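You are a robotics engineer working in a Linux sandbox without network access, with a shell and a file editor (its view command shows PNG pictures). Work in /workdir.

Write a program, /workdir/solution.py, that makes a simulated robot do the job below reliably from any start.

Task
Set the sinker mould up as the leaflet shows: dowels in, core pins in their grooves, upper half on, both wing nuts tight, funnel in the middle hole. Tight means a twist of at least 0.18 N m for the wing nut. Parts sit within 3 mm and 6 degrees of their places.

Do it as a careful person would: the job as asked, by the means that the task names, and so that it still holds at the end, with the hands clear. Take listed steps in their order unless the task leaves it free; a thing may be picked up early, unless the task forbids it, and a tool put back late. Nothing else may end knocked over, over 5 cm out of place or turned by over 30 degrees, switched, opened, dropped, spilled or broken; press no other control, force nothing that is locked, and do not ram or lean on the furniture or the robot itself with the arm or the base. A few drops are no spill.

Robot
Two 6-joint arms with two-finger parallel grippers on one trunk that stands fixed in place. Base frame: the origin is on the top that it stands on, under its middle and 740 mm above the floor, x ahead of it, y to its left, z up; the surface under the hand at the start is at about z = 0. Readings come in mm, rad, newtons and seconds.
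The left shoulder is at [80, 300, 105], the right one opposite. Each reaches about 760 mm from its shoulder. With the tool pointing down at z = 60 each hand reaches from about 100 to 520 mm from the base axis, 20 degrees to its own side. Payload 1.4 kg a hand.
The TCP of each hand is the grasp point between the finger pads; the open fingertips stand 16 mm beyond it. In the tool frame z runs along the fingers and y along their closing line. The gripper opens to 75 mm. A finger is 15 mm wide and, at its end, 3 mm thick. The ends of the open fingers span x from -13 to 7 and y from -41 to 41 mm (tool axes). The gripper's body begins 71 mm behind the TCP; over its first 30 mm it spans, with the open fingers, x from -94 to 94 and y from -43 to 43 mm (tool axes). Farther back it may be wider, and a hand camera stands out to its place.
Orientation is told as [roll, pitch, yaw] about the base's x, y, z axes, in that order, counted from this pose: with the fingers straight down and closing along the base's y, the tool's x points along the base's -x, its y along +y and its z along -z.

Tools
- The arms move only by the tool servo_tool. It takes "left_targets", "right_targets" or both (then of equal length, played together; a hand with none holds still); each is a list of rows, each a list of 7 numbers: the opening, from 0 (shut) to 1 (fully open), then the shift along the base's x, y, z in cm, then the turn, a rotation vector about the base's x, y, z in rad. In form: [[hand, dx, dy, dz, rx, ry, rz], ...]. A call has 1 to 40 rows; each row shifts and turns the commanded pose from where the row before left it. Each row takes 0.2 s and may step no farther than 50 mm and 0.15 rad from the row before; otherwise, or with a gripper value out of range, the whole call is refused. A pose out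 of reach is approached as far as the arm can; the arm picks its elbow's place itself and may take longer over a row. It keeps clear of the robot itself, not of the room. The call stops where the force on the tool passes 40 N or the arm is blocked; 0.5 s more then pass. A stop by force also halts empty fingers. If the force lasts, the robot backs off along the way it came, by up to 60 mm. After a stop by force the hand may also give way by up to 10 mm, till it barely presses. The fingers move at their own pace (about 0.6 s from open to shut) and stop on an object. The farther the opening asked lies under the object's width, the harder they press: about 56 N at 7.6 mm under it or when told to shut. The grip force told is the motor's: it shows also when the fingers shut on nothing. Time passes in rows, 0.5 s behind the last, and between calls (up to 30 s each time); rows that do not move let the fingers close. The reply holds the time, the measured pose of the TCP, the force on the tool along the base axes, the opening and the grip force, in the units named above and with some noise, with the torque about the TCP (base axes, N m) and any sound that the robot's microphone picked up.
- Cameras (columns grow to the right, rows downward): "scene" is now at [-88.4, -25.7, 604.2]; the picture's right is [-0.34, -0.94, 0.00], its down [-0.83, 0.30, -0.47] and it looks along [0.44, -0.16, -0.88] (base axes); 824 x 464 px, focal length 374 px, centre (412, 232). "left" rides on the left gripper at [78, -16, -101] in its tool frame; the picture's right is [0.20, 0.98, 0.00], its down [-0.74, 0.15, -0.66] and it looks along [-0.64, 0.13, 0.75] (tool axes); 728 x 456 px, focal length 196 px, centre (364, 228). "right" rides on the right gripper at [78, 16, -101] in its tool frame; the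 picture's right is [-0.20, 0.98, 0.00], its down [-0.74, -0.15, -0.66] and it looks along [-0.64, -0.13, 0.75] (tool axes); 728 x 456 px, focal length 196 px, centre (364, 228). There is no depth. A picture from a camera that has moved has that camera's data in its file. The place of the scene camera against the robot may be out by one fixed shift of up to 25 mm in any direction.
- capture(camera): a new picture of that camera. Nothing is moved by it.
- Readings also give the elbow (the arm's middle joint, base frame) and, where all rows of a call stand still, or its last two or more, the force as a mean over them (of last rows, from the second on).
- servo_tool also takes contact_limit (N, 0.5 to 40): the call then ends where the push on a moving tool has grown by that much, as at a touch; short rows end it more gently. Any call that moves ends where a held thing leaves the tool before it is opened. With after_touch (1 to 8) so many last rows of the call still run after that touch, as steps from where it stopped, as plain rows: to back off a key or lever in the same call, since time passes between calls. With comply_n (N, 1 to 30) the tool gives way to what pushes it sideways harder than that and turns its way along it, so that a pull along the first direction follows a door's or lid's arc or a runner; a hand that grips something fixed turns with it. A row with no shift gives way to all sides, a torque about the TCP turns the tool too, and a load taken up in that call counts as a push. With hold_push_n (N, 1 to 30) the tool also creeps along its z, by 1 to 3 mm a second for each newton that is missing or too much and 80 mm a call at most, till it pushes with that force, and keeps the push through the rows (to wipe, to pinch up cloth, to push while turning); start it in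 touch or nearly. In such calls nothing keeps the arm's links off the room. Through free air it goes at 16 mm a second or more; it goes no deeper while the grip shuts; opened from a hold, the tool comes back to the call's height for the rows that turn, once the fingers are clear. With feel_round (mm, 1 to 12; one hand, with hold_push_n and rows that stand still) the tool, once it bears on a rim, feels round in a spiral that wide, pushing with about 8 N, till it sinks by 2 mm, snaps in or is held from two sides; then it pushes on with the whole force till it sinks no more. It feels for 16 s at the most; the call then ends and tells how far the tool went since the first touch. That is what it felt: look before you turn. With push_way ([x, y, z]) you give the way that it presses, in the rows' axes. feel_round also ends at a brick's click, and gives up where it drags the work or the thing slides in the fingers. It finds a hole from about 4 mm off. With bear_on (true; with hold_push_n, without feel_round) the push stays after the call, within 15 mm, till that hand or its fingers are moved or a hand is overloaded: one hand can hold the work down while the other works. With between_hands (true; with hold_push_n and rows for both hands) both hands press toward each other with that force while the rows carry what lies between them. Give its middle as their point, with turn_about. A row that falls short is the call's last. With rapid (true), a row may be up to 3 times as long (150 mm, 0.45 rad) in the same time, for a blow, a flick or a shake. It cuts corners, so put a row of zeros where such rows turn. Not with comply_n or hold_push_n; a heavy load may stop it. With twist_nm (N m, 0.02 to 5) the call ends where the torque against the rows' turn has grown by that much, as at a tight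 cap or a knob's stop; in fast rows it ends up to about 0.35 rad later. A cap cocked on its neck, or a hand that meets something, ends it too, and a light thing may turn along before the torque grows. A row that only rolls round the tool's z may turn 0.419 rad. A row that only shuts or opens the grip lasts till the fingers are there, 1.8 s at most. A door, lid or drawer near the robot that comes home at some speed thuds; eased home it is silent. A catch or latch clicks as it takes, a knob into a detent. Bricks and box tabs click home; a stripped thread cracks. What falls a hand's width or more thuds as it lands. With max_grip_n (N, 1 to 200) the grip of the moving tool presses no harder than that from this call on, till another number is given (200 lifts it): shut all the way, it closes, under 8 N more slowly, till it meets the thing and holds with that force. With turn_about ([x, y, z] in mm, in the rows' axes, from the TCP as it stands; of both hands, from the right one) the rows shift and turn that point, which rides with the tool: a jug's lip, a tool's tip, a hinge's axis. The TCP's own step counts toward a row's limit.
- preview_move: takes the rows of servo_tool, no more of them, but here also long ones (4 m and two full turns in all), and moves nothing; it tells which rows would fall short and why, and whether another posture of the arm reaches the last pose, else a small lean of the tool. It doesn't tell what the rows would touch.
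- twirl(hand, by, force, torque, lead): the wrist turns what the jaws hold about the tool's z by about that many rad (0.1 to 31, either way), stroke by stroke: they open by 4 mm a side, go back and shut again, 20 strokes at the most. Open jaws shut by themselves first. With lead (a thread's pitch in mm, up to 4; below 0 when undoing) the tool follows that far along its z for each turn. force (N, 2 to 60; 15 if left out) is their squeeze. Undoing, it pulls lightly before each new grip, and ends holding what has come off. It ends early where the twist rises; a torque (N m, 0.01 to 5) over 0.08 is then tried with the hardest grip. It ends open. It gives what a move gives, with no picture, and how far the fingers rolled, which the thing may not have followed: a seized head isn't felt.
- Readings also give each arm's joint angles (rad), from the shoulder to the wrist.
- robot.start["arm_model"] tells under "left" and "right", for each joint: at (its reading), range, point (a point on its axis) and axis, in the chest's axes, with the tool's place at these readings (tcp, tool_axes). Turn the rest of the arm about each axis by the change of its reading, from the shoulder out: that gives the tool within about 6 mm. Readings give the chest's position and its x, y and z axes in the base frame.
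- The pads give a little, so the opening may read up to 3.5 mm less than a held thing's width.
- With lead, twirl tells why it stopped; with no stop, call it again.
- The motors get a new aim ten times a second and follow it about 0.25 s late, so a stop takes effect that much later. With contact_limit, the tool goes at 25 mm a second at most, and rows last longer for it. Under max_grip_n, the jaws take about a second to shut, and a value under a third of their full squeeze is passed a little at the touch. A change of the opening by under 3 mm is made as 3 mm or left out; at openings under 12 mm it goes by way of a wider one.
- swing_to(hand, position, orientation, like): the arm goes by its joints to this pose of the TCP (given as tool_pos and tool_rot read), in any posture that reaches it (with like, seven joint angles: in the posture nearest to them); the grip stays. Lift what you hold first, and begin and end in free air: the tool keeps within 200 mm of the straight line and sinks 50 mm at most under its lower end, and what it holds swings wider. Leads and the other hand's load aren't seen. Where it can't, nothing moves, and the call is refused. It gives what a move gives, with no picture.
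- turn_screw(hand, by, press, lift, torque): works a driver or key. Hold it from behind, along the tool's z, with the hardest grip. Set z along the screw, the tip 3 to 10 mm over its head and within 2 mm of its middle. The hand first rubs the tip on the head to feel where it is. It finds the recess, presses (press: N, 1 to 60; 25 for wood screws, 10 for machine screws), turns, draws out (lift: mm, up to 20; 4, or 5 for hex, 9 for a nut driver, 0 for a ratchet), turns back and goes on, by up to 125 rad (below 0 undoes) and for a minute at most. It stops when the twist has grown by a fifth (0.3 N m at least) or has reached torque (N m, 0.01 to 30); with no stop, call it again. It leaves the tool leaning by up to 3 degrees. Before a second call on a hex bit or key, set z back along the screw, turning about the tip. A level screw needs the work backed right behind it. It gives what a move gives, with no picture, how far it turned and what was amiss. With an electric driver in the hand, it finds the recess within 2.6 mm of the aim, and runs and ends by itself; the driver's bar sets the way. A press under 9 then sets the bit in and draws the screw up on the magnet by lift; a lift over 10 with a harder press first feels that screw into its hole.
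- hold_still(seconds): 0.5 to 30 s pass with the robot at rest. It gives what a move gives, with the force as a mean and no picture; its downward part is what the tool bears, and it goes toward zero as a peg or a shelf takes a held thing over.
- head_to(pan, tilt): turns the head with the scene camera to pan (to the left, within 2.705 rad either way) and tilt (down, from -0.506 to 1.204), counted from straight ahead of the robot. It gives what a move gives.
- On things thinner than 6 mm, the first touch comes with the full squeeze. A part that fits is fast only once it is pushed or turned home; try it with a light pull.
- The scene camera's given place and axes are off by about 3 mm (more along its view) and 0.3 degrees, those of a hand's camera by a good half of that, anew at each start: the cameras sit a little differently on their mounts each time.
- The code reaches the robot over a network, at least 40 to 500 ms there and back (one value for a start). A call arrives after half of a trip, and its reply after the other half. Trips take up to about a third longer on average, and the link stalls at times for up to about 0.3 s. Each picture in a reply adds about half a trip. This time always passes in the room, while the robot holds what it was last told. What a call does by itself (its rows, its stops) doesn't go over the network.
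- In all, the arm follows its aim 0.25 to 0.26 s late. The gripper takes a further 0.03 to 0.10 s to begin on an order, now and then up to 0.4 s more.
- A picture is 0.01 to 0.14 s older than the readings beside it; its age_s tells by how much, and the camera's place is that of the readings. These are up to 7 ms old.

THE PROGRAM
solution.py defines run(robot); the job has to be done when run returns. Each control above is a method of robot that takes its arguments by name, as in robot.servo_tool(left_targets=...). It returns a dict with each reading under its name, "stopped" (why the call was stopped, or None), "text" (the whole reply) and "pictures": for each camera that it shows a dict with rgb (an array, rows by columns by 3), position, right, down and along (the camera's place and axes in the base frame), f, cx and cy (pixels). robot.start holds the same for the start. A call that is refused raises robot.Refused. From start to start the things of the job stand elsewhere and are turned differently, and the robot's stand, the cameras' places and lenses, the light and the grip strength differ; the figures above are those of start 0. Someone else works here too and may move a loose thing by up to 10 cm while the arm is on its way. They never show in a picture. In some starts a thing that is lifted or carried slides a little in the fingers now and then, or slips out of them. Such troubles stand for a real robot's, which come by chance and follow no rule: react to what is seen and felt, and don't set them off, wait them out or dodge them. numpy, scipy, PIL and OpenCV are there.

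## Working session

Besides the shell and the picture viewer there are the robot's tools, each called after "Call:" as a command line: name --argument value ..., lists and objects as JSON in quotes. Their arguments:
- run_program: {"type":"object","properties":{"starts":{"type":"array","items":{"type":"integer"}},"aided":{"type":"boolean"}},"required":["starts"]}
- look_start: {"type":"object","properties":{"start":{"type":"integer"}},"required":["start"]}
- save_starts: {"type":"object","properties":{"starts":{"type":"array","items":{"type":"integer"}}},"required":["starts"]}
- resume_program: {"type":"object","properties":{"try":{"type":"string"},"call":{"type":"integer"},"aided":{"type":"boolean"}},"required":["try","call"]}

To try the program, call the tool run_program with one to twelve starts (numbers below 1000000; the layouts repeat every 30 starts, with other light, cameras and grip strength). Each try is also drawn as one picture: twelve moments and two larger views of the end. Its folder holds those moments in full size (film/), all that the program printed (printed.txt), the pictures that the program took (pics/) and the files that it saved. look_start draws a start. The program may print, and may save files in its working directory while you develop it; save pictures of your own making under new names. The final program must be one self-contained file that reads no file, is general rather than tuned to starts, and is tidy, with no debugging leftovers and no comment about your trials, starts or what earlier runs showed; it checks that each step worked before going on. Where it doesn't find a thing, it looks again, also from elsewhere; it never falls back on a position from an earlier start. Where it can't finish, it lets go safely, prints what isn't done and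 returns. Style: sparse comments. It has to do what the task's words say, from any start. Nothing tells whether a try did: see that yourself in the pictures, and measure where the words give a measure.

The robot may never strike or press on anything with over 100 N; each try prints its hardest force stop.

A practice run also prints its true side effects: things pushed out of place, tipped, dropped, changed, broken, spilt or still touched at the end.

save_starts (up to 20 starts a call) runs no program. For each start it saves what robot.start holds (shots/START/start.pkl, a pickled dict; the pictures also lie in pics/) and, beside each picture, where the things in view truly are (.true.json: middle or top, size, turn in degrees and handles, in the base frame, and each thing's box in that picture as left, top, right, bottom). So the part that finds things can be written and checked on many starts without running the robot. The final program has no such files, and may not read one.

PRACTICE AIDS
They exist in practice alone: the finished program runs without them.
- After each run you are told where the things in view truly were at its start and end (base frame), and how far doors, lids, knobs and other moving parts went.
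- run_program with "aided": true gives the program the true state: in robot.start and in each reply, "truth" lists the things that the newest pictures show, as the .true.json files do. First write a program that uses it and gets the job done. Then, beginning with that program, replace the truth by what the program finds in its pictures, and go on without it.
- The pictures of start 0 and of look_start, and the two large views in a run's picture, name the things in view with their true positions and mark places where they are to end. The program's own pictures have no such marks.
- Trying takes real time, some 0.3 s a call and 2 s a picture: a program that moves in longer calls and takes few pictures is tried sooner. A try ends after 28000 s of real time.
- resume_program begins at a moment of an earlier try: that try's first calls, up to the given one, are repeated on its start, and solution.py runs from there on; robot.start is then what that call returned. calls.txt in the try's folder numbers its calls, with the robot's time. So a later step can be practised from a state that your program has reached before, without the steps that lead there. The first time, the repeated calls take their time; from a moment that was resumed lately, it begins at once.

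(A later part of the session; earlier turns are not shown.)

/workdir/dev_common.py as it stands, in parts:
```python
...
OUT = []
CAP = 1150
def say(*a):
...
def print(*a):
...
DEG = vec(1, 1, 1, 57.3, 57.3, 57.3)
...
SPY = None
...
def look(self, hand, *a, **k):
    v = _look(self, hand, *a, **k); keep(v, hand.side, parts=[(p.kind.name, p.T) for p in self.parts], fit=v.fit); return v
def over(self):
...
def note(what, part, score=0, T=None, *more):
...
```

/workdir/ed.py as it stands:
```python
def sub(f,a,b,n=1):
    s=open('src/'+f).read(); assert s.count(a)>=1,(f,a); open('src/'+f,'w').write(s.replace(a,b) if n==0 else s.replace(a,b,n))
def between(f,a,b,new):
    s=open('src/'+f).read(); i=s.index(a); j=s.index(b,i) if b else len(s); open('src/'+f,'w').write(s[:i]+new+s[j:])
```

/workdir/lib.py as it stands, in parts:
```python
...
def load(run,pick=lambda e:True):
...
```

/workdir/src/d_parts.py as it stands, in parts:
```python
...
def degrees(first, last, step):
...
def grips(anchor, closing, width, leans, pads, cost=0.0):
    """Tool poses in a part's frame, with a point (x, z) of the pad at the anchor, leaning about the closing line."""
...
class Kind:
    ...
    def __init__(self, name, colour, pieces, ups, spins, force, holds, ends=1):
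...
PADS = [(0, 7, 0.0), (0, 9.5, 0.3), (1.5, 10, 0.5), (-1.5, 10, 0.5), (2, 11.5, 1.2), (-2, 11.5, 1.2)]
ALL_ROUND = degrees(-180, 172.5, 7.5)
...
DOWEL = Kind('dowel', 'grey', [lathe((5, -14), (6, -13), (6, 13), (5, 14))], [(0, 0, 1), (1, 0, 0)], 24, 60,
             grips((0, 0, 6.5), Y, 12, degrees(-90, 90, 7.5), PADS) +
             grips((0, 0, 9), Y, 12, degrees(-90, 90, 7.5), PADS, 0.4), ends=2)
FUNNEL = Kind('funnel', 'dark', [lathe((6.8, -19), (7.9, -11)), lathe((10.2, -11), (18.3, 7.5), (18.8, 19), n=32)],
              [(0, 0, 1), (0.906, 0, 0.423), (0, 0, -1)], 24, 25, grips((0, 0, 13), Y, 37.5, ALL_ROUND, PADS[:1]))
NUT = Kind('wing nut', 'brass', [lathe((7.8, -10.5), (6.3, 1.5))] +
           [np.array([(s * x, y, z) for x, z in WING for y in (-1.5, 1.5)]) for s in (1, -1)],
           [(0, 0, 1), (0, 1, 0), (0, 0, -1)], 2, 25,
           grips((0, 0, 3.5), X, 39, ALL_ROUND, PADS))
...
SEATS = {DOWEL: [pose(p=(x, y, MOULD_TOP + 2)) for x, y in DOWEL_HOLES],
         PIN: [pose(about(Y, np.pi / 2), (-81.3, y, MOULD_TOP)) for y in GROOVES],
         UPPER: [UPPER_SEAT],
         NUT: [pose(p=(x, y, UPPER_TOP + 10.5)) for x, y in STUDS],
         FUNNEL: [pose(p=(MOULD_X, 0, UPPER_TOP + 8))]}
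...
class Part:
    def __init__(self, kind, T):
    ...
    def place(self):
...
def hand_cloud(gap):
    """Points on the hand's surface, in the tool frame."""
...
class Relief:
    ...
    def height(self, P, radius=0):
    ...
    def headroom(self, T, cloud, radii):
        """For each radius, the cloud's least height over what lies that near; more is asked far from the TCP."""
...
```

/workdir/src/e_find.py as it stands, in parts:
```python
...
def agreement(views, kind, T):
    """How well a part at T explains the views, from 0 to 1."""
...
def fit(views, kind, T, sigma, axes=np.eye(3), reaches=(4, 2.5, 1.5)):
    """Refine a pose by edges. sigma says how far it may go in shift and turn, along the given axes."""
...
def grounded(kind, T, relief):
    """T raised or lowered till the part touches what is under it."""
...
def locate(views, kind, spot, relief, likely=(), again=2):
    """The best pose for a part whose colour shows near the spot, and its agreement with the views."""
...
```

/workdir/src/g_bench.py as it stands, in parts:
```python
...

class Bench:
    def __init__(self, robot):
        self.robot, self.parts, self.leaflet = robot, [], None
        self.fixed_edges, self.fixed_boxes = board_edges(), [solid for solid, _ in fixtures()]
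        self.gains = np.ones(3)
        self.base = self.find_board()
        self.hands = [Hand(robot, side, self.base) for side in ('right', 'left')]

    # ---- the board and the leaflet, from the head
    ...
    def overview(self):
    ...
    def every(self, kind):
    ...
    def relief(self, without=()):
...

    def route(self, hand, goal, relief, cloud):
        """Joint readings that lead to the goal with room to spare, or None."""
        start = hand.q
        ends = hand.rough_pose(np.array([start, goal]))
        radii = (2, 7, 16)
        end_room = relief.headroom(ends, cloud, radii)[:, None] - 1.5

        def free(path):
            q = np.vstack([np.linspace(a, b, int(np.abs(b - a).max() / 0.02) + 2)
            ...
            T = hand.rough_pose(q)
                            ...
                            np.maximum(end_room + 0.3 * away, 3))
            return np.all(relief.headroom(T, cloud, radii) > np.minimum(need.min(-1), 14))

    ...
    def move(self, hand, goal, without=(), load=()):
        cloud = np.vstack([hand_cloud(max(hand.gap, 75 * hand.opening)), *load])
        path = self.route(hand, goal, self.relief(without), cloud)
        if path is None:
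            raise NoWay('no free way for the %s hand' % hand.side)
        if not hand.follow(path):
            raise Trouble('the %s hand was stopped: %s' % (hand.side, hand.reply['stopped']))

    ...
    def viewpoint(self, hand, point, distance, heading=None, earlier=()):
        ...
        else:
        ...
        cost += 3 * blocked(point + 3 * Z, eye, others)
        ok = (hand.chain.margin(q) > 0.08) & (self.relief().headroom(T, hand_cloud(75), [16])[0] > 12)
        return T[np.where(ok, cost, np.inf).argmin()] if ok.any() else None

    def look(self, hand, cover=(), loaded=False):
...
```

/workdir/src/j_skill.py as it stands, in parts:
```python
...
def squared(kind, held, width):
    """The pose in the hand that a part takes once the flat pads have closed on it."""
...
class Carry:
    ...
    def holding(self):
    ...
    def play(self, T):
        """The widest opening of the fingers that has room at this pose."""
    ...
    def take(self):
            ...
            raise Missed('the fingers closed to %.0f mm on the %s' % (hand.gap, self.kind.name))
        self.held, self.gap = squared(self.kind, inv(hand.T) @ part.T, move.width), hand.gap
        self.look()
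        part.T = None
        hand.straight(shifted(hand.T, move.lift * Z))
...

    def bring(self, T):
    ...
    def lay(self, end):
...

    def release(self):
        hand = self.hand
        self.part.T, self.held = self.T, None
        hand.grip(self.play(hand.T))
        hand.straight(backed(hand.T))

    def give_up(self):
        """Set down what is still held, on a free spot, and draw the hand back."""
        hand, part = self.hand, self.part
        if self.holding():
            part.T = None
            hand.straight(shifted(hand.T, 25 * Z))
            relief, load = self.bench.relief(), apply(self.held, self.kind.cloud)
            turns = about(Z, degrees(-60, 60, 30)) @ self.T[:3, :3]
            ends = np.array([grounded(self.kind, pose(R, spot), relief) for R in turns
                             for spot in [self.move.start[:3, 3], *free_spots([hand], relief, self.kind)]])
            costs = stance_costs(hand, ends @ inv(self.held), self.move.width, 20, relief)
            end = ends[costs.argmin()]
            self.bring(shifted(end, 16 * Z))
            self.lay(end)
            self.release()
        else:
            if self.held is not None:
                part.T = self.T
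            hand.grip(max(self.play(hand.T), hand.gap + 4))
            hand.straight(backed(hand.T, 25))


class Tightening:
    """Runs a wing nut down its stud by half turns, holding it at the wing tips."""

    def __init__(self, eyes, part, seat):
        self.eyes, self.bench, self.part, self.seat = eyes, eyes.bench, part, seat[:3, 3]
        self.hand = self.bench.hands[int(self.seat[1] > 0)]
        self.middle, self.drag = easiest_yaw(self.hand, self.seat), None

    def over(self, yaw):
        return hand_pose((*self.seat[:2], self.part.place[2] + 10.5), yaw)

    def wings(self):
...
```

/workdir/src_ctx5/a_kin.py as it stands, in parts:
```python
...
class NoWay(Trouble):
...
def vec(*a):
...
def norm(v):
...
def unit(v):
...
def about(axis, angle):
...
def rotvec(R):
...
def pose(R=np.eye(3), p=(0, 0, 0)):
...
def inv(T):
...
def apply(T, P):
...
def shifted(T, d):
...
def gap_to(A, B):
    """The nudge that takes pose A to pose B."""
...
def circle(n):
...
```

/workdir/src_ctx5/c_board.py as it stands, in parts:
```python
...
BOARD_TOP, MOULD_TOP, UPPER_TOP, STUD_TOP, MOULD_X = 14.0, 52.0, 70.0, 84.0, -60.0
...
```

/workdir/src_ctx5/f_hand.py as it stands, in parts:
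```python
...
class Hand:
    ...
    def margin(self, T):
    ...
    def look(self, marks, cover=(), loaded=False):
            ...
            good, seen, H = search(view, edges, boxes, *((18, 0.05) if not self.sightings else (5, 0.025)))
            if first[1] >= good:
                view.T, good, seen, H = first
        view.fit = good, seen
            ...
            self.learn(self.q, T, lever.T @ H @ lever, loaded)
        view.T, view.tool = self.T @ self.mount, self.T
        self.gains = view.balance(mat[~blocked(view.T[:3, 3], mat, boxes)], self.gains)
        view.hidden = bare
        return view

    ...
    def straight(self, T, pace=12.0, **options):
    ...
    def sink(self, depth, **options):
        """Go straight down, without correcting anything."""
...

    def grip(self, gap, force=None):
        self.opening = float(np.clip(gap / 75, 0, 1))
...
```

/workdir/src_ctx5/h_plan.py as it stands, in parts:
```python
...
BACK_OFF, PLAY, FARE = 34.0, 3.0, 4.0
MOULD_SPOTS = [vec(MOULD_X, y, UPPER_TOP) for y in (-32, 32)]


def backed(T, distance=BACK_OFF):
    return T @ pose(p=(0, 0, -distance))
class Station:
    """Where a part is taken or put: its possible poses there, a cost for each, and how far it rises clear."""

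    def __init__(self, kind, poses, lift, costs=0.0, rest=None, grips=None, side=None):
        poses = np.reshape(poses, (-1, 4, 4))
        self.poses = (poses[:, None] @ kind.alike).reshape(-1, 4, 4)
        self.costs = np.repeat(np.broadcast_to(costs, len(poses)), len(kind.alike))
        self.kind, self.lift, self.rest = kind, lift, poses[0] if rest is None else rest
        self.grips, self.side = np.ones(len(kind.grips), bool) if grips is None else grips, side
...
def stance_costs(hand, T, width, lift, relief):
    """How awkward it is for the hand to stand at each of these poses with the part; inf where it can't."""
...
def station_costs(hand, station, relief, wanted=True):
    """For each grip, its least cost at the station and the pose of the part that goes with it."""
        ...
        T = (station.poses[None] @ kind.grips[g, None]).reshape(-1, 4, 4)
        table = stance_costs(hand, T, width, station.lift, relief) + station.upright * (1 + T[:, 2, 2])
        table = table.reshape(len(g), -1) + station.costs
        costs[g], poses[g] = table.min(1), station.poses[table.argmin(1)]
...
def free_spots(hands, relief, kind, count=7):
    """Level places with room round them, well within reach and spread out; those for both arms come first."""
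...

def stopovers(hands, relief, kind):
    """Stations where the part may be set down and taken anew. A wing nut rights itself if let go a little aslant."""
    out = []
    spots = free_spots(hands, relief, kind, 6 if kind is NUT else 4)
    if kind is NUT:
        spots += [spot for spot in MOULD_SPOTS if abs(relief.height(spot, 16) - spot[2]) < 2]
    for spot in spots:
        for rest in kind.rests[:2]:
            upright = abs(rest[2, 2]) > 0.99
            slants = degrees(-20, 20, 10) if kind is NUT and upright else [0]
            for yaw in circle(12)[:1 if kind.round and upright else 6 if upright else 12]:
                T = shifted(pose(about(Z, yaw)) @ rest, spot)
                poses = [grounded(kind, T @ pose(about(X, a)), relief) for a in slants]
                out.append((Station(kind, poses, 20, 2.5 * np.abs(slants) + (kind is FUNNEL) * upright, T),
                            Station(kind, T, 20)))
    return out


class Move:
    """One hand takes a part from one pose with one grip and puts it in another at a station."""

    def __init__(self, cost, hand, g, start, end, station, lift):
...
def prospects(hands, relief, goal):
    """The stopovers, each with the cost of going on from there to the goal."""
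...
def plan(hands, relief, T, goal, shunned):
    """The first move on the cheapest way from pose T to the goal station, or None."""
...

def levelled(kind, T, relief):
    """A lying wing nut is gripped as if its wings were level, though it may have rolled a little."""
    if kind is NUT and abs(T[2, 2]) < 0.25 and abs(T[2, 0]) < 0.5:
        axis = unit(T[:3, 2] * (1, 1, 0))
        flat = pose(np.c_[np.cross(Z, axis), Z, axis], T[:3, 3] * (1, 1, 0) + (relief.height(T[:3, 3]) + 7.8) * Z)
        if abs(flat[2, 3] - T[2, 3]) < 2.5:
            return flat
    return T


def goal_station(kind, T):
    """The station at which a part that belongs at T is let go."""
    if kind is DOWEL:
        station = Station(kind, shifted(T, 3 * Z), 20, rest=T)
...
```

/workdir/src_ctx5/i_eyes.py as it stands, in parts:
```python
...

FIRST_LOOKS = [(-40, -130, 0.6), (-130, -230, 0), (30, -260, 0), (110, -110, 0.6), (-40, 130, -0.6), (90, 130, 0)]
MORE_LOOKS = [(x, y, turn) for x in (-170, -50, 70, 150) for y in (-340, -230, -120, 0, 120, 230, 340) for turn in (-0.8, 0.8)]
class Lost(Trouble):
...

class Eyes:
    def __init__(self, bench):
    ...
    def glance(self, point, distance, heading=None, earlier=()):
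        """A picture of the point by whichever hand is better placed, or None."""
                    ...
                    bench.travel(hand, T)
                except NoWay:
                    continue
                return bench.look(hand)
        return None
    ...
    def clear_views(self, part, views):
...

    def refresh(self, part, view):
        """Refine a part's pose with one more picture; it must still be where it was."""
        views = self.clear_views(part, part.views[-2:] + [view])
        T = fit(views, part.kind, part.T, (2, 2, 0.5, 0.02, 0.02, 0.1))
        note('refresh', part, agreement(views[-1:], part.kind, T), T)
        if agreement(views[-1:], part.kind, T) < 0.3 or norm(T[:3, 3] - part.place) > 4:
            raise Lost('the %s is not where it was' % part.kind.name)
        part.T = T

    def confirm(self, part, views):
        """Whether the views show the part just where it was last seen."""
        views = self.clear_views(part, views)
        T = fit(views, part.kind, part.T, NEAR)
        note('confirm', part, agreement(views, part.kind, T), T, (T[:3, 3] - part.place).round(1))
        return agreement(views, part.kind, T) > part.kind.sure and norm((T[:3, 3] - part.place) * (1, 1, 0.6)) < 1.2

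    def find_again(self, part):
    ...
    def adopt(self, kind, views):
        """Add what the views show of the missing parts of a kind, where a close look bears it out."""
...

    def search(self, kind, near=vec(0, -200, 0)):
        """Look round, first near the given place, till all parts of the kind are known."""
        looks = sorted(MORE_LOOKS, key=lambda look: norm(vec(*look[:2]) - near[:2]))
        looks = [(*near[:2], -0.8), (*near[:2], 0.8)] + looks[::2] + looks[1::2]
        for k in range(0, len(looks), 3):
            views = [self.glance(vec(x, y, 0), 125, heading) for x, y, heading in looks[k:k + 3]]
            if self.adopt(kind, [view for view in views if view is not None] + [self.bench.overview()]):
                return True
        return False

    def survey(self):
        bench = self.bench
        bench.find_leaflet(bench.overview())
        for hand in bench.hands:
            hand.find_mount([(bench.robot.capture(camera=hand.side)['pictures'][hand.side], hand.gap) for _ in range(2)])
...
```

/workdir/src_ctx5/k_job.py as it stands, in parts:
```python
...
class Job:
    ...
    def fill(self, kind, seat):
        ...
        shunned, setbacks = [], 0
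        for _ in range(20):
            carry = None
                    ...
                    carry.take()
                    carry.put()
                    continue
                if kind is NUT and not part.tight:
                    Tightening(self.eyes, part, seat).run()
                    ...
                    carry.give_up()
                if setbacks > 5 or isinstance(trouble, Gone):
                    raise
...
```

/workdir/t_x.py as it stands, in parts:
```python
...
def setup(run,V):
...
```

```bash
cd /workdir && python3 - <<'E'
from ed import *
sub('h_plan.py',"""        table = stance_costs(hand, T, width, station.lift, relief) + station.upright * (1 + T[:, 2, 2])
""","""        lean = station.upright * (1 + T[:, 2, 2])
        table = stance_costs(hand, T, width, station.lift, relief) + np.where(lean < 3.5, lean, np.inf)
""")
between('h_plan.py','def stopovers','class Move','''def stopovers(hands, relief, kind):
    """Stations where the part may be set down and taken anew. Let go a little aslant, some parts settle by themselves."""
    out = []
    spots = free_spots(hands, relief, kind, 6 if kind is NUT else 4)
    if kind is NUT:
        spots += [spot for spot in MOULD_SPOTS if abs(relief.height(spot, 16) - spot[2]) < 2]
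    for spot in spots:
        for rest in kind.rests[:2]:
            upright = abs(rest[2, 2]) > 0.99
            slants = np.radians({(NUT, True): [-20, -10, 0, 10, 20], (NUT, False): [0, 30],
                                 (FUNNEL, False): [0, 25, 45]}.get((kind, upright), [0]))
            for yaw in circle(12)[:1 if kind.round and upright else 6 if upright else 12]:
                T = shifted(pose(about(Z, yaw)) @ rest, spot)
                axis = X if upright else unit(np.cross(rest[2, :3], Z))
                poses = [grounded(kind, T @ pose(about(axis, a)), relief) for a in slants]
                out.append((Station(kind, poses, 20, 2.5 * np.abs(slants) + (kind is FUNNEL) * upright, T),
                            Station(kind, T, 20)))
    return out


''')
E
cat > t_ch.py <<'E'
exec(open('t_x.py').read().split("if __name__")[0])
def show(T): return '%d,%d,%d y%d p%d r%d' % (*T[:3, 3], np.degrees(np.arctan2(-T[0, 1], T[1, 1])), np.degrees(np.arcsin(-T[2, 0])), np.degrees(np.arcsin(T[2, 1])))
def tilt(T): return np.degrees(np.arccos(np.clip(T[2,2],-1,1)))
def chain(B,part,seat,n=5):
    o=[]
    for _ in range(n):
        t0=time.time(); m=plan(B.hands,B.relief([part]),part.T,goal_station(part.kind,seat),())
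        if m is None: o.append('NONE'); break
        o.append('%.1f %s%d %s > %s t%d (%ds)'%(m.cost,m.hand.side[0],m.width,show(m.start@m.grip),show(m.end@m.grip),tilt(m.end),time.time()-t0))
        if m.station.final: break
        part.T=m.station.rest if m.station.kind is part.kind else shifted(m.end,-3*Z)
    return '\n   '.join(o)
def bench(run,n):
    V=load(run,lambda e:e['n']==n); B,E=setup(run,V); B.leaflet=load(run,lambda e:e['tag']=='scene' and e['leaflet'] is not None)[0].e['leaflet']; return B
if __name__=='__main__':
    for k in (NUT,FUNNEL):
        r=k.rests[1]; ax=unit(np.cross(r[2,:3],Z)); print(k.name,tilt(r),tilt(r@pose(about(ax,.5))))
    B=bench('024_start0',44); p=min(B.every(DOWEL),key=lambda p:p.place[2]); print(p.place,chain(B,p,SEATS[DOWEL][1]))
    B=bench('024_start3',891); p=B.every(FUNNEL)[0]; print(p.place,chain(B,p,SEATS[FUNNEL][0]))
E
python3 t_ch.py
```

```text
wing nut 89.99999999991 118.64788975642252
funnel 64.97272120757451 93.62061096408407
[-119.34 -280.84    6.02] 19.8 r14 -119,-292,20 y89 p0 r0 > -184,-60,23 y119 p0 r0 t89 (2s)
   18.1 r30 -188,-48,18 y44 p0 r0 > -188,-51,21 y-30 p0 r0 t89 (2s)
   18.7 r30 -186,-56,18 y119 p0 r0 > -216,33,21 y-29 p0 r0 t89 (2s)
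   18.7 r30 -216,34,18 y-30 p0 r0 > -186,-56,21 y119 p0 r0 t89 (2s)
   18.7 r30 -186,-56,18 y119 p0 r0 > -216,33,21 y-29 p0 r0 t89 (2s)
[-202.57  -13.17   19.06] 22.9 r34 -201,-11,33 y45 p0 r0 > -188,9,36 y-16 p0 r0 t179 (3s)
   22.8 l32 -190,9,35 y-45 p0 r0 > -190,9,38 y-45 p0 r0 t179 (3s)
   22.8 l32 -190,9,35 y-45 p0 r0 > -190,9,38 y-45 p0 r0 t179 (3s)
   22.8 l32 -190,9,35 y-45 p0 r0 > -190,9,38 y-45 p0 r0 t179 (3s)
   22.8 l32 -190,9,35 y-45 p0 r0 > -190,9,38 y-45 p0 r0 t179 (3s)
```

```bash
cd /workdir && cat > t_a.py <<'E'
exec(open('t_ch.py').read().split("if __name__")[0])
B=bench('024_start0',44); p=min(B.every(DOWEL),key=lambda p:p.place[2]); rel=B.relief([p]); print(p.T)
for T in (p.T, shifted(DOWEL.rests[1],vec(-188,-50,0)), shifted(pose(about(Z,1.))@DOWEL.rests[1],vec(60,-240,14))):
    c,P=station_costs(B.hands[0],Station(DOWEL,T,20),rel); k=np.flatnonzero(np.isfinite(c)); print(len(k),[(show(P[g]@DOWEL.grips[g]),c[g].round(1)) for g in k[:6]])
st=prospects(B.hands,rel,goal_station(DOWEL,SEATS[DOWEL][1])); print([(s.rest[:3,3].round().tolist(),round(tilt(s.rest)),round(c,1)) for s,c in st if tilt(s.rest)<5], sum(tilt(s.rest)>5 for s,c in st))
for s,c in st:
    if tilt(s.rest)<5:
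        for h in B.hands:
            c,P=station_costs(h,s,rel); k=np.flatnonzero(np.isfinite(c)); print(h.side,sorted({int(np.degrees(np.arccos(-DOWEL.grips[g][2,2]))*np.sign(DOWEL.grips[g][0,2])) for g in k}))
E
python3 t_a.py
```

```text
Traceback (most recent call last):
  File "/workdir/t_a.py", line 1, in <module>
    exec(open('t_ch.py').read().split("if __name__")[0])
    ~~~~^^^^^^^^^^^^^^^^^^^^^^^^^^^^^^^^^^^^^^^^^^^^^^^^
  File "<string>", line 1
    exec(open('t_x.py').read().split("
                                     ^
SyntaxError: unterminated string literal (detected at line 1)
```

```bash
cd /workdir && sed -i "1s/.*/exec(open('t_ch.py').read().split('\\\\nif __name__')[0])/" t_a.py && python3 t_a.py
```

```text
[[   0.     -1.      0.   -119.34]
 [   0.     -0.     -1.   -280.84]
 [   1.      0.      0.      6.02]
 [   0.      0.      0.      1.  ]]
52 [('-119,-287,15 y-89 p0 r0', np.float64(0.6)), ('-119,-288,16 y-89 p0 r0', np.float64(0.5)), ('-119,-285,16 y-89 p0 r0', np.float64(0.5)), ('-119,-289,17 y-89 p0 r0', np.float64(0.2)), ('-119,-285,17 y-89 p0 r0', np.float64(0.2)), ('-119,-290,15 y-89 p-7 r0', np.float64(0.7))]
28 [('-181,-50,15 y0 p0 r0', np.float64(0.4)), ('-179,-50,16 y0 p0 r0', np.float64(0.3)), ('-182,-50,16 y0 p0 r0', np.float64(0.3)), ('-179,-50,17 y0 p0 r0', np.float64(0.0)), ('-183,-50,17 y0 p0 r0', np.float64(0.0)), ('-181,-50,16 y180 p7 r0', np.float64(1.4))]
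43 [('63,-234,29 y57 p0 r0', np.float64(2.8)), ('64,-233,30 y57 p0 r0', np.float64(2.7)), ('62,-235,30 y57 p0 r0', np.float64(1.2)), ('64,-232,31 y57 p0 r0', np.float64(1.3)), ('62,-236,31 y57 p0 r0', np.float64(0.3)), ('63,-234,30 y57 p-7 r0', np.float64(1.5))]
[([-210.0, 30.0, 14.0], 0, np.float64(4.1)), ([80.0, 240.0, 28.0], 0, np.float64(4.1)), ([90.0, -250.0, 28.0], 0, np.float64(6.8)), ([-190.0, -50.0, 14.0], 0, np.float64(4.1))] 0
right [-14, -7, 0, 7, 14, 22, 29, 37, 45, 52]
left [-29, -22, -14, -7, 0, 7, 14, 22, 29, 37, 45, 52]
right [45, 52]
left [-45, -37, -29, -22, -14, -7, 0, 7, 14, 22, 29, 37, 45, 52, 59]
right [-45, -37, -29, -22, -14, -7, 0, 7, 14, 22, 29, 37, 45, 52, 59]
left []
right [-22, -14, -7, 0, 7, 14, 22, 29, 37, 45, 52]
left [-14, -7, 0, 7, 14, 22, 29, 37, 45, 52]
```

```bash
cd /workdir && cat > t_a.py <<'E'
exec(open('t_ch.py').read().split('\nif __name__')[0])
B=bench('024_start0',44); p=min(B.every(DOWEL),key=lambda p:p.place[2]); rel=B.relief([p])
lean=np.array([int(np.round(np.degrees(np.arccos(-g[2,2]))*np.sign(g[0,2]))) for g in DOWEL.grips]); pad=np.array([inv(g)[:3,3] for g in DOWEL.grips])
res={}
for put,re in stopovers(B.hands,rel,DOWEL):
    for h in B.hands:
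        c,P=station_costs(h,re,rel)
        res.setdefault((tuple(put.rest[:3,3].round().tolist()),h.side),set()).update(np.flatnonzero(np.isfinite(c)).tolist())
for k,v in res.items(): print(k,sorted({int(lean[g]) for g in v}), [(int(lean[g]),g//25%1,g) for g in sorted(v) if 44<abs(lean[g])<61][:9] )
E
python3 t_a.py | cut -c1-260
```

```text
((-210.0, 30.0, 14.0), 'right') [-15, -8, 0, 8, 15, 23, 30, 38, 45, 52] [(52, 0, 30), (52, 0, 31), (52, 0, 32), (52, 0, 33), (52, 0, 34), (52, 0, 35), (45, 0, 36), (45, 0, 37), (45, 0, 38)]
((-210.0, 30.0, 14.0), 'left') [-30, -23, -15, -8, 0, 8, 15, 23, 30, 38, 45, 52] [(52, 0, 30), (52, 0, 31), (52, 0, 32), (52, 0, 33), (52, 0, 34), (52, 0, 35), (45, 0, 36), (45, 0, 37), (45, 0, 38)]
((-210.0, 30.0, 6.0), 'right') [-90, -82, -75, -68, -60, -52, 75, 82, 90] [(-52, 0, 118), (-60, 0, 124), (-52, 0, 268), (-60, 0, 274)]
((-210.0, 30.0, 6.0), 'left') [-90, -82, -75, -68, -60, -52, 68, 75, 82, 90] [(-52, 0, 118), (-60, 0, 124), (-52, 0, 268), (-60, 0, 274)]
((80.0, 240.0, 28.0), 'right') [45, 52] [(52, 0, 31), (52, 0, 32), (52, 0, 34), (45, 0, 36), (45, 0, 37), (45, 0, 38), (45, 0, 39), (45, 0, 40), (45, 0, 41)]
((80.0, 240.0, 28.0), 'left') [-45, -38, -30, -23, -15, -8, 0, 8, 15, 23, 30, 38, 45, 52, 60] [(60, 0, 28), (52, 0, 30), (52, 0, 31), (52, 0, 32), (52, 0, 33), (52, 0, 34), (52, 0, 35), (45, 0, 36), (45, 0, 37)]
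((80.0, 240.0, 20.0), 'right') [] []
((80.0, 240.0, 20.0), 'left') [-90, -82, -75, -68, -60, -52, 60, 68, 75, 82, 90] [(60, 0, 29), (-52, 0, 118), (-60, 0, 124), (60, 0, 179), (-52, 0, 268), (-60, 0, 274)]
((90.0, -250.0, 28.0), 'right') [-45, -38, -30, -23, -15, -8, 0, 8, 15, 23, 30, 38, 45, 52, 60] [(60, 0, 28), (52, 0, 30), (52, 0, 31), (52, 0, 32), (52, 0, 33), (52, 0, 34), (52, 0, 35), (45, 0, 36), (45, 0, 37)]
((90.0, -250.0, 28.0), 'left') [] []
((90.0, -250.0, 20.0), 'right') [-90, -82, -75, -68, -60, -52, 60, 68, 75, 82, 90] [(60, 0, 29), (-52, 0, 118), (-60, 0, 124), (60, 0, 179), (-52, 0, 268), (-60, 0, 274)]
((90.0, -250.0, 20.0), 'left') [] []
((-190.0, -50.0, 14.0), 'right') [-23, -15, -8, 0, 8, 15, 23, 30, 38, 45, 52] [(52, 0, 30), (52, 0, 31), (52, 0, 32), (52, 0, 33), (52, 0, 34), (52, 0, 35), (45, 0, 36), (45, 0, 37), (45, 0, 38)]
((-190.0, -50.0, 14.0), 'left') [-15, -8, 0, 8, 15, 23, 30, 38, 45, 52] [(52, 0, 30), (52, 0, 31), (52, 0, 32), (52, 0, 33), (52, 0, 34), (52, 0, 35), (45, 0, 36), (45, 0, 37), (45, 0, 38)]
((-190.0, -50.0, 6.0), 'right') [-90, -82, -75, -68, -60, -52, 68, 75, 82, 90] [(-52, 0, 118), (-60, 0, 124), (-52, 0, 268), (-60, 0, 274)]
((-190.0, -50.0, 6.0), 'left') [-90, -82, -75, -68, -60, -52, 75, 82, 90] [(-52, 0, 118), (-60, 0, 124), (-52, 0, 268), (-60, 0, 274)]
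```

```bash
cd /workdir && python3 - <<'E'
from ed import *
sub('h_plan.py',"""    def __init__(self, kind, poses, lift, costs=0.0, rest=None, grips=None, side=None):
        poses = np.reshape(poses, (-1, 4, 4))
        self.poses = (poses[:, None] @ kind.alike).reshape(-1, 4, 4)
        self.costs = np.repeat(np.broadcast_to(costs, len(poses)), len(kind.alike))
""","""    def __init__(self, kind, poses, lift, costs=0.0, rest=None, grips=None, side=None, alike=None):
        poses, alike = np.reshape(poses, (-1, 4, 4)), kind.alike if alike is None else alike
        self.poses = (poses[:, None] @ alike).reshape(-1, 4, 4)
        self.costs = np.repeat(np.broadcast_to(costs, len(poses)), len(alike))
""")
between('h_plan.py','def stopovers','class Move','''def stopovers(hands, relief, kind):
    """Stations where the part may be set down and taken anew. Let go a little aslant, some parts settle by themselves."""
    out, spots = [], free_spots(hands, relief, kind, 6 if kind is NUT else 4)
    if kind is NUT:
        spots += [spot for spot in MOULD_SPOTS if abs(relief.height(spot, 16) - spot[2]) < 2]
    alike = kind.alike[abs(kind.alike[:, 1, 1]) > 0.999]
    for rest in kind.rests[:2]:
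        upright = abs(rest[2, 2]) > 0.99
        slants = np.radians(SLANTS.get((kind, upright), [0]))
        axis = unit(np.cross(rest[2, :3], Z)) if not upright else Y if kind.round else X
        spins = circle(24) if kind.round and upright else [0]
        turns = [pose(about(Z, spin) @ about(axis, slant)) for spin in spins for slant in slants]
        costs = np.tile((6 if kind is DOWEL else 2.5) * abs(slants), len(spins)) + (kind is FUNNEL) * upright
        for spot in spots:
            for yaw in circle(12)[:1 if kind.round and upright else 6 if upright else 12]:
                T = shifted(pose(about(Z, yaw)) @ rest, spot)
                poses = [grounded(kind, T @ turn, relief) for turn in turns]
                out.append((Station(kind, poses, 20, costs, T, alike=alike),
                            Station(kind, T, 20, alike=None if upright else alike)))
    return out


''')
sub('h_plan.py',"""MOULD_SPOTS = [vec(MOULD_X, y, UPPER_TOP) for y in (-32, 32)]
""","""MOULD_SPOTS = [vec(MOULD_X, y, UPPER_TOP) for y in (-32, 32)]
SLANTS = {(DOWEL, True): [0, -6, 6, -12, 12], (NUT, True): [0, -10, 10, -20, 20], (NUT, False): [0, 30],
          (FUNNEL, False): [0, 25, 45]}
""")
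sub('d_parts.py',"24, 25, grips((0, 0, 13), Y, 37.5, ALL_ROUND, PADS[:1]))","""24, 25,
              grips((0, 0, 13), Y, 37.5, ALL_ROUND, PADS[:1]) + grips((0, 0, 10.5), Y, 37.5, ALL_ROUND, PADS[1:4], 1))""")
between('h_plan.py','def levelled','def goal_station','''def levelled(kind, T, relief):
    """A lying wing nut is gripped as if its wings were level, though it may have rolled a little."""
    if kind is NUT and abs(T[2, 2]) < 0.25 and abs(T[2, 0]) < 0.5:
        axis = unit(T[:3, 2] * (1, 1, 0))
        flat = pose(np.c_[np.cross(Z, axis), Z, axis], T[:3, 3] * (1, 1, 0) + (relief.height(T[:3, 3]) + 7.8) * Z)
        if abs(flat[2, 3] - T[2, 3]) < 2.5:
            return flat
    if kind.round and abs(T[2, 2]) < 0.95:
        return T @ pose(about(Z, np.arctan2(T[2, 1], T[2, 0])))
    return T


''')
E
python3 t_ch.py
```

```text
wing nut 89.99999999991 118.64788975642252
funnel 64.97272120757451 93.62061096408407
[-119.34 -280.84    6.02] 13.5 r12 -119,-291,16 y-89 p-29 r0 > -196,-56,27 y45 p48 r0 t11 (5s)
   4.6 l12 -190,-50,27 y0 p0 r0 > -76,68,70 y-135 p0 r0 t0 (0s)
[-202.57  -13.17   19.06] 17.8 r37 -205,-10,17 y136 p-22 r0 > -200,-97,26 y90 p47 r0 t109 (1s)
   7.3 l37 -200,-82,24 y-90 p49 r0 > -59,1,96 y59 p-14 r0 t0 (0s)
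```

```bash
cd /workdir && python3 - <<'E'
from ed import *
# hand
sub('f_hand.py',"""            if first[1] >= good:
""","""            if good <= first[1] * (1.15 if self.sightings else 1):
""")
sub('f_hand.py',"""        view.T, view.tool = self.T @ self.mount, self.T
""","""        view.T, view.tool = self.T @ self.mount, self.T
        view.jump = gap_to(guess @ inv(self.mount), self.T)
""")
sub('f_hand.py',"""    def grip(self, gap, force=None):""","""    def withdraw(self, distance):
        \"\"\"Back away along the fingers, as far as the arm can.\"\"\"
        for way in (distance, distance / 2):
            if self.margin(self.T @ pose(p=-way * Z)) > -0.05:
                return self.straight(self.T @ pose(p=-way * Z))
        return False

    def grip(self, gap, force=None):""")
# bench
sub('g_bench.py',"self.gains = np.ones(3)\n","self.gains, self.clearance = np.ones(3), CLEARANCE\n")
sub('g_bench.py',"class Bench:","CLEARANCE = 14\n\n\nclass Bench:")
sub('g_bench.py',"def route(self, hand, goal, relief, cloud):","def route(self, hand, goal, relief, cloud, clearance):")
sub('g_bench.py',"np.minimum(need.min(-1), 14))","np.minimum(need.min(-1), clearance))")
sub('g_bench.py',"""        path = self.route(hand, goal, self.relief(without), cloud)
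        if path is None:
            raise NoWay('no free way for the %s hand' % hand.side)
""","""        for clearance in (self.clearance, 8):
            path = self.route(hand, goal, self.relief(without), cloud, clearance)
            if path:
                break
        else:
            raise NoWay('no free way for the %s hand' % hand.side)
""")
sub('g_bench.py',"[16])[0] > 12)","[16])[0] > self.clearance - 2)")
# eyes
sub('i_eyes.py',"FIRST_LOOKS = [(-40, -130, 0.6), (-130, -230, 0), (30, -260, 0), (110, -110, 0.6), (-40, 130, -0.6), (90, 130, 0)]",
"""FIRST_LOOKS = [(-40, 130, -0.6), (-60, 70, -1.7), (-60, 150, 0.6), (90, 130, 0), (60, 60, -0.9),
               (-40, -130, 0.6), (-60, -70, 1.7), (-60, -150, -0.6), (-130, -230, 0), (30, -260, 0), (110, -110, 0.6)]""")
sub('i_eyes.py',"""                except NoWay:
                    continue
                return bench.look(hand)""","""                except Trouble:
                    continue
                return bench.look(hand)""")
between('i_eyes.py','    def refresh','    def confirm','''    def refresh(self, part, view):
        """Refine a part's pose with one more picture; it must still be where it was."""
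        kind, views = part.kind, self.clear_views(part, part.views[-2:] + [view])
        T = fit(views, kind, part.T, (2, 2, 0.5, 0.02, 0.02, 0.1))
        last = agreement(views[-1:], kind, T)
        note('refresh', part, last, T)
        if last < 0.3 or norm(T[:3, 3] - part.place) > 4:
            raise Lost('the %s is not where it was' % kind.name)
        part.T = T
        if last < 0.7:
            score, other = locate(views, kind, part.mark, self.bench.relief([part]))
            if score > agreement(views, kind, T) + 0.08 and differs(kind, T, other):
                part.T = other
                raise Lost('the %s does not lie as it seemed to' % kind.name)

''')
sub('i_eyes.py',"class Eyes:",'''def differs(kind, A, B):
    turn = norm(rotvec(A @ kind.alike @ inv(B))).min()
    return norm((A - B)[:3, 3]) > 3 or turn > 0.3


class Eyes:''')
between('i_eyes.py','    def search','    def survey','''    def search(self, kind, near=vec(0, -200, 0)):
        """Look round, first near the given place, till all parts of the kind are known. The hands keep high meanwhile."""
        looks = sorted(MORE_LOOKS, key=lambda look: norm(vec(*look[:2]) - near[:2]))
        looks = [(*near[:2], -0.8), (*near[:2], 0.8)] + looks[::2] + looks[1::2]
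        self.bench.clearance = 42
        for k in range(0, len(looks), 3):
            views = [self.glance(vec(x, y, 0), 125, heading) for x, y, heading in looks[k:k + 3]]
            found = self.adopt(kind, [view for view in views if view is not None] + [self.bench.overview()])
            if found:
                break
        self.bench.clearance = CLEARANCE
        return found

''')
# skills
sub('j_skill.py',"self.held, self.gap = squared(self.kind, inv(hand.T) @ part.T, move.width), hand.gap\n","self.held, self.gap = squared(self.kind, inv(hand.T) @ part.T, move.width), hand.gap\n        self.origin = self.T\n")
between('j_skill.py','    def release','class Tightening','''    def release(self):
        hand = self.hand
        self.part.T, self.held = self.T, None
        hand.grip(max(self.play(hand.T), hand.gap + 4))
        hand.withdraw(BACK_OFF)

    def put_back(self):
        """Set the part down where it came from or on a free spot, or else right here."""
        hand, relief = self.hand, self.bench.relief()
        hand.sink(-25)
        ends = np.array([self.origin] + [grounded(self.kind, pose(R, spot), relief)
                                         for R in about(Z, circle(12)) @ self.origin[:3, :3]
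                                         for spot in free_spots([hand], relief, self.kind, 4)])
        costs = stance_costs(hand, ends @ inv(self.held), self.move.width, 20, relief) + np.sign(np.arange(len(ends)))
        for k in np.argsort(costs)[:min(np.isfinite(costs).sum(), 5)]:
            try:
                self.bring(shifted(ends[k], 16 * Z))
            except NoWay:
                continue
            return self.lay(ends[k])
        room = relief.headroom(hand.T[None], np.vstack([hand_cloud(hand.gap), apply(self.held, self.kind.cloud)]), [2])
        return hand.sink(room[0, 0])

    def give_up(self):
        """Put down what is still held, let go and draw the hand back."""
        if self.holding():
            self.part.T = None
            try:
                self.put_back()
            except Trouble as trouble:
                print('Setback: %s.' % trouble)
        if self.held is not None:
            self.release()
        else:
            self.hand.grip(max(self.play(self.hand.T), self.hand.gap + 4))
            self.hand.withdraw(25)


''')
sub('j_skill.py',"            hand.straight(backed(hand.T))\n","            hand.withdraw(BACK_OFF)\n")
# job
sub('k_job.py',"""                    carry.put()
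""","""                    carry.put()
                    shunned = []
""")
sub('k_job.py',"for _ in range(20):","for _ in range(26):")
sub('k_job.py',"setbacks > 5","setbacks > 8")
s=open('dev_common.py').read()
s=s.replace("fit=v.fit); return v","fit=v.fit, jump=v.jump)\n    if norm(v.jump[:3]) > 2.5 and len(hand.sightings) > 3 or v.fit[0] < .6 * v.fit[1]: say('#%d' % SPY.n, 'JUMP', hand.side, (v.jump * DEG).round(1), v.fit)\n    return v").replace("CAP = 1150","CAP = 1700")
open('dev_common.py','w').write(s)
E
./mk.sh dev_common.py
```

```text
(no output)
```

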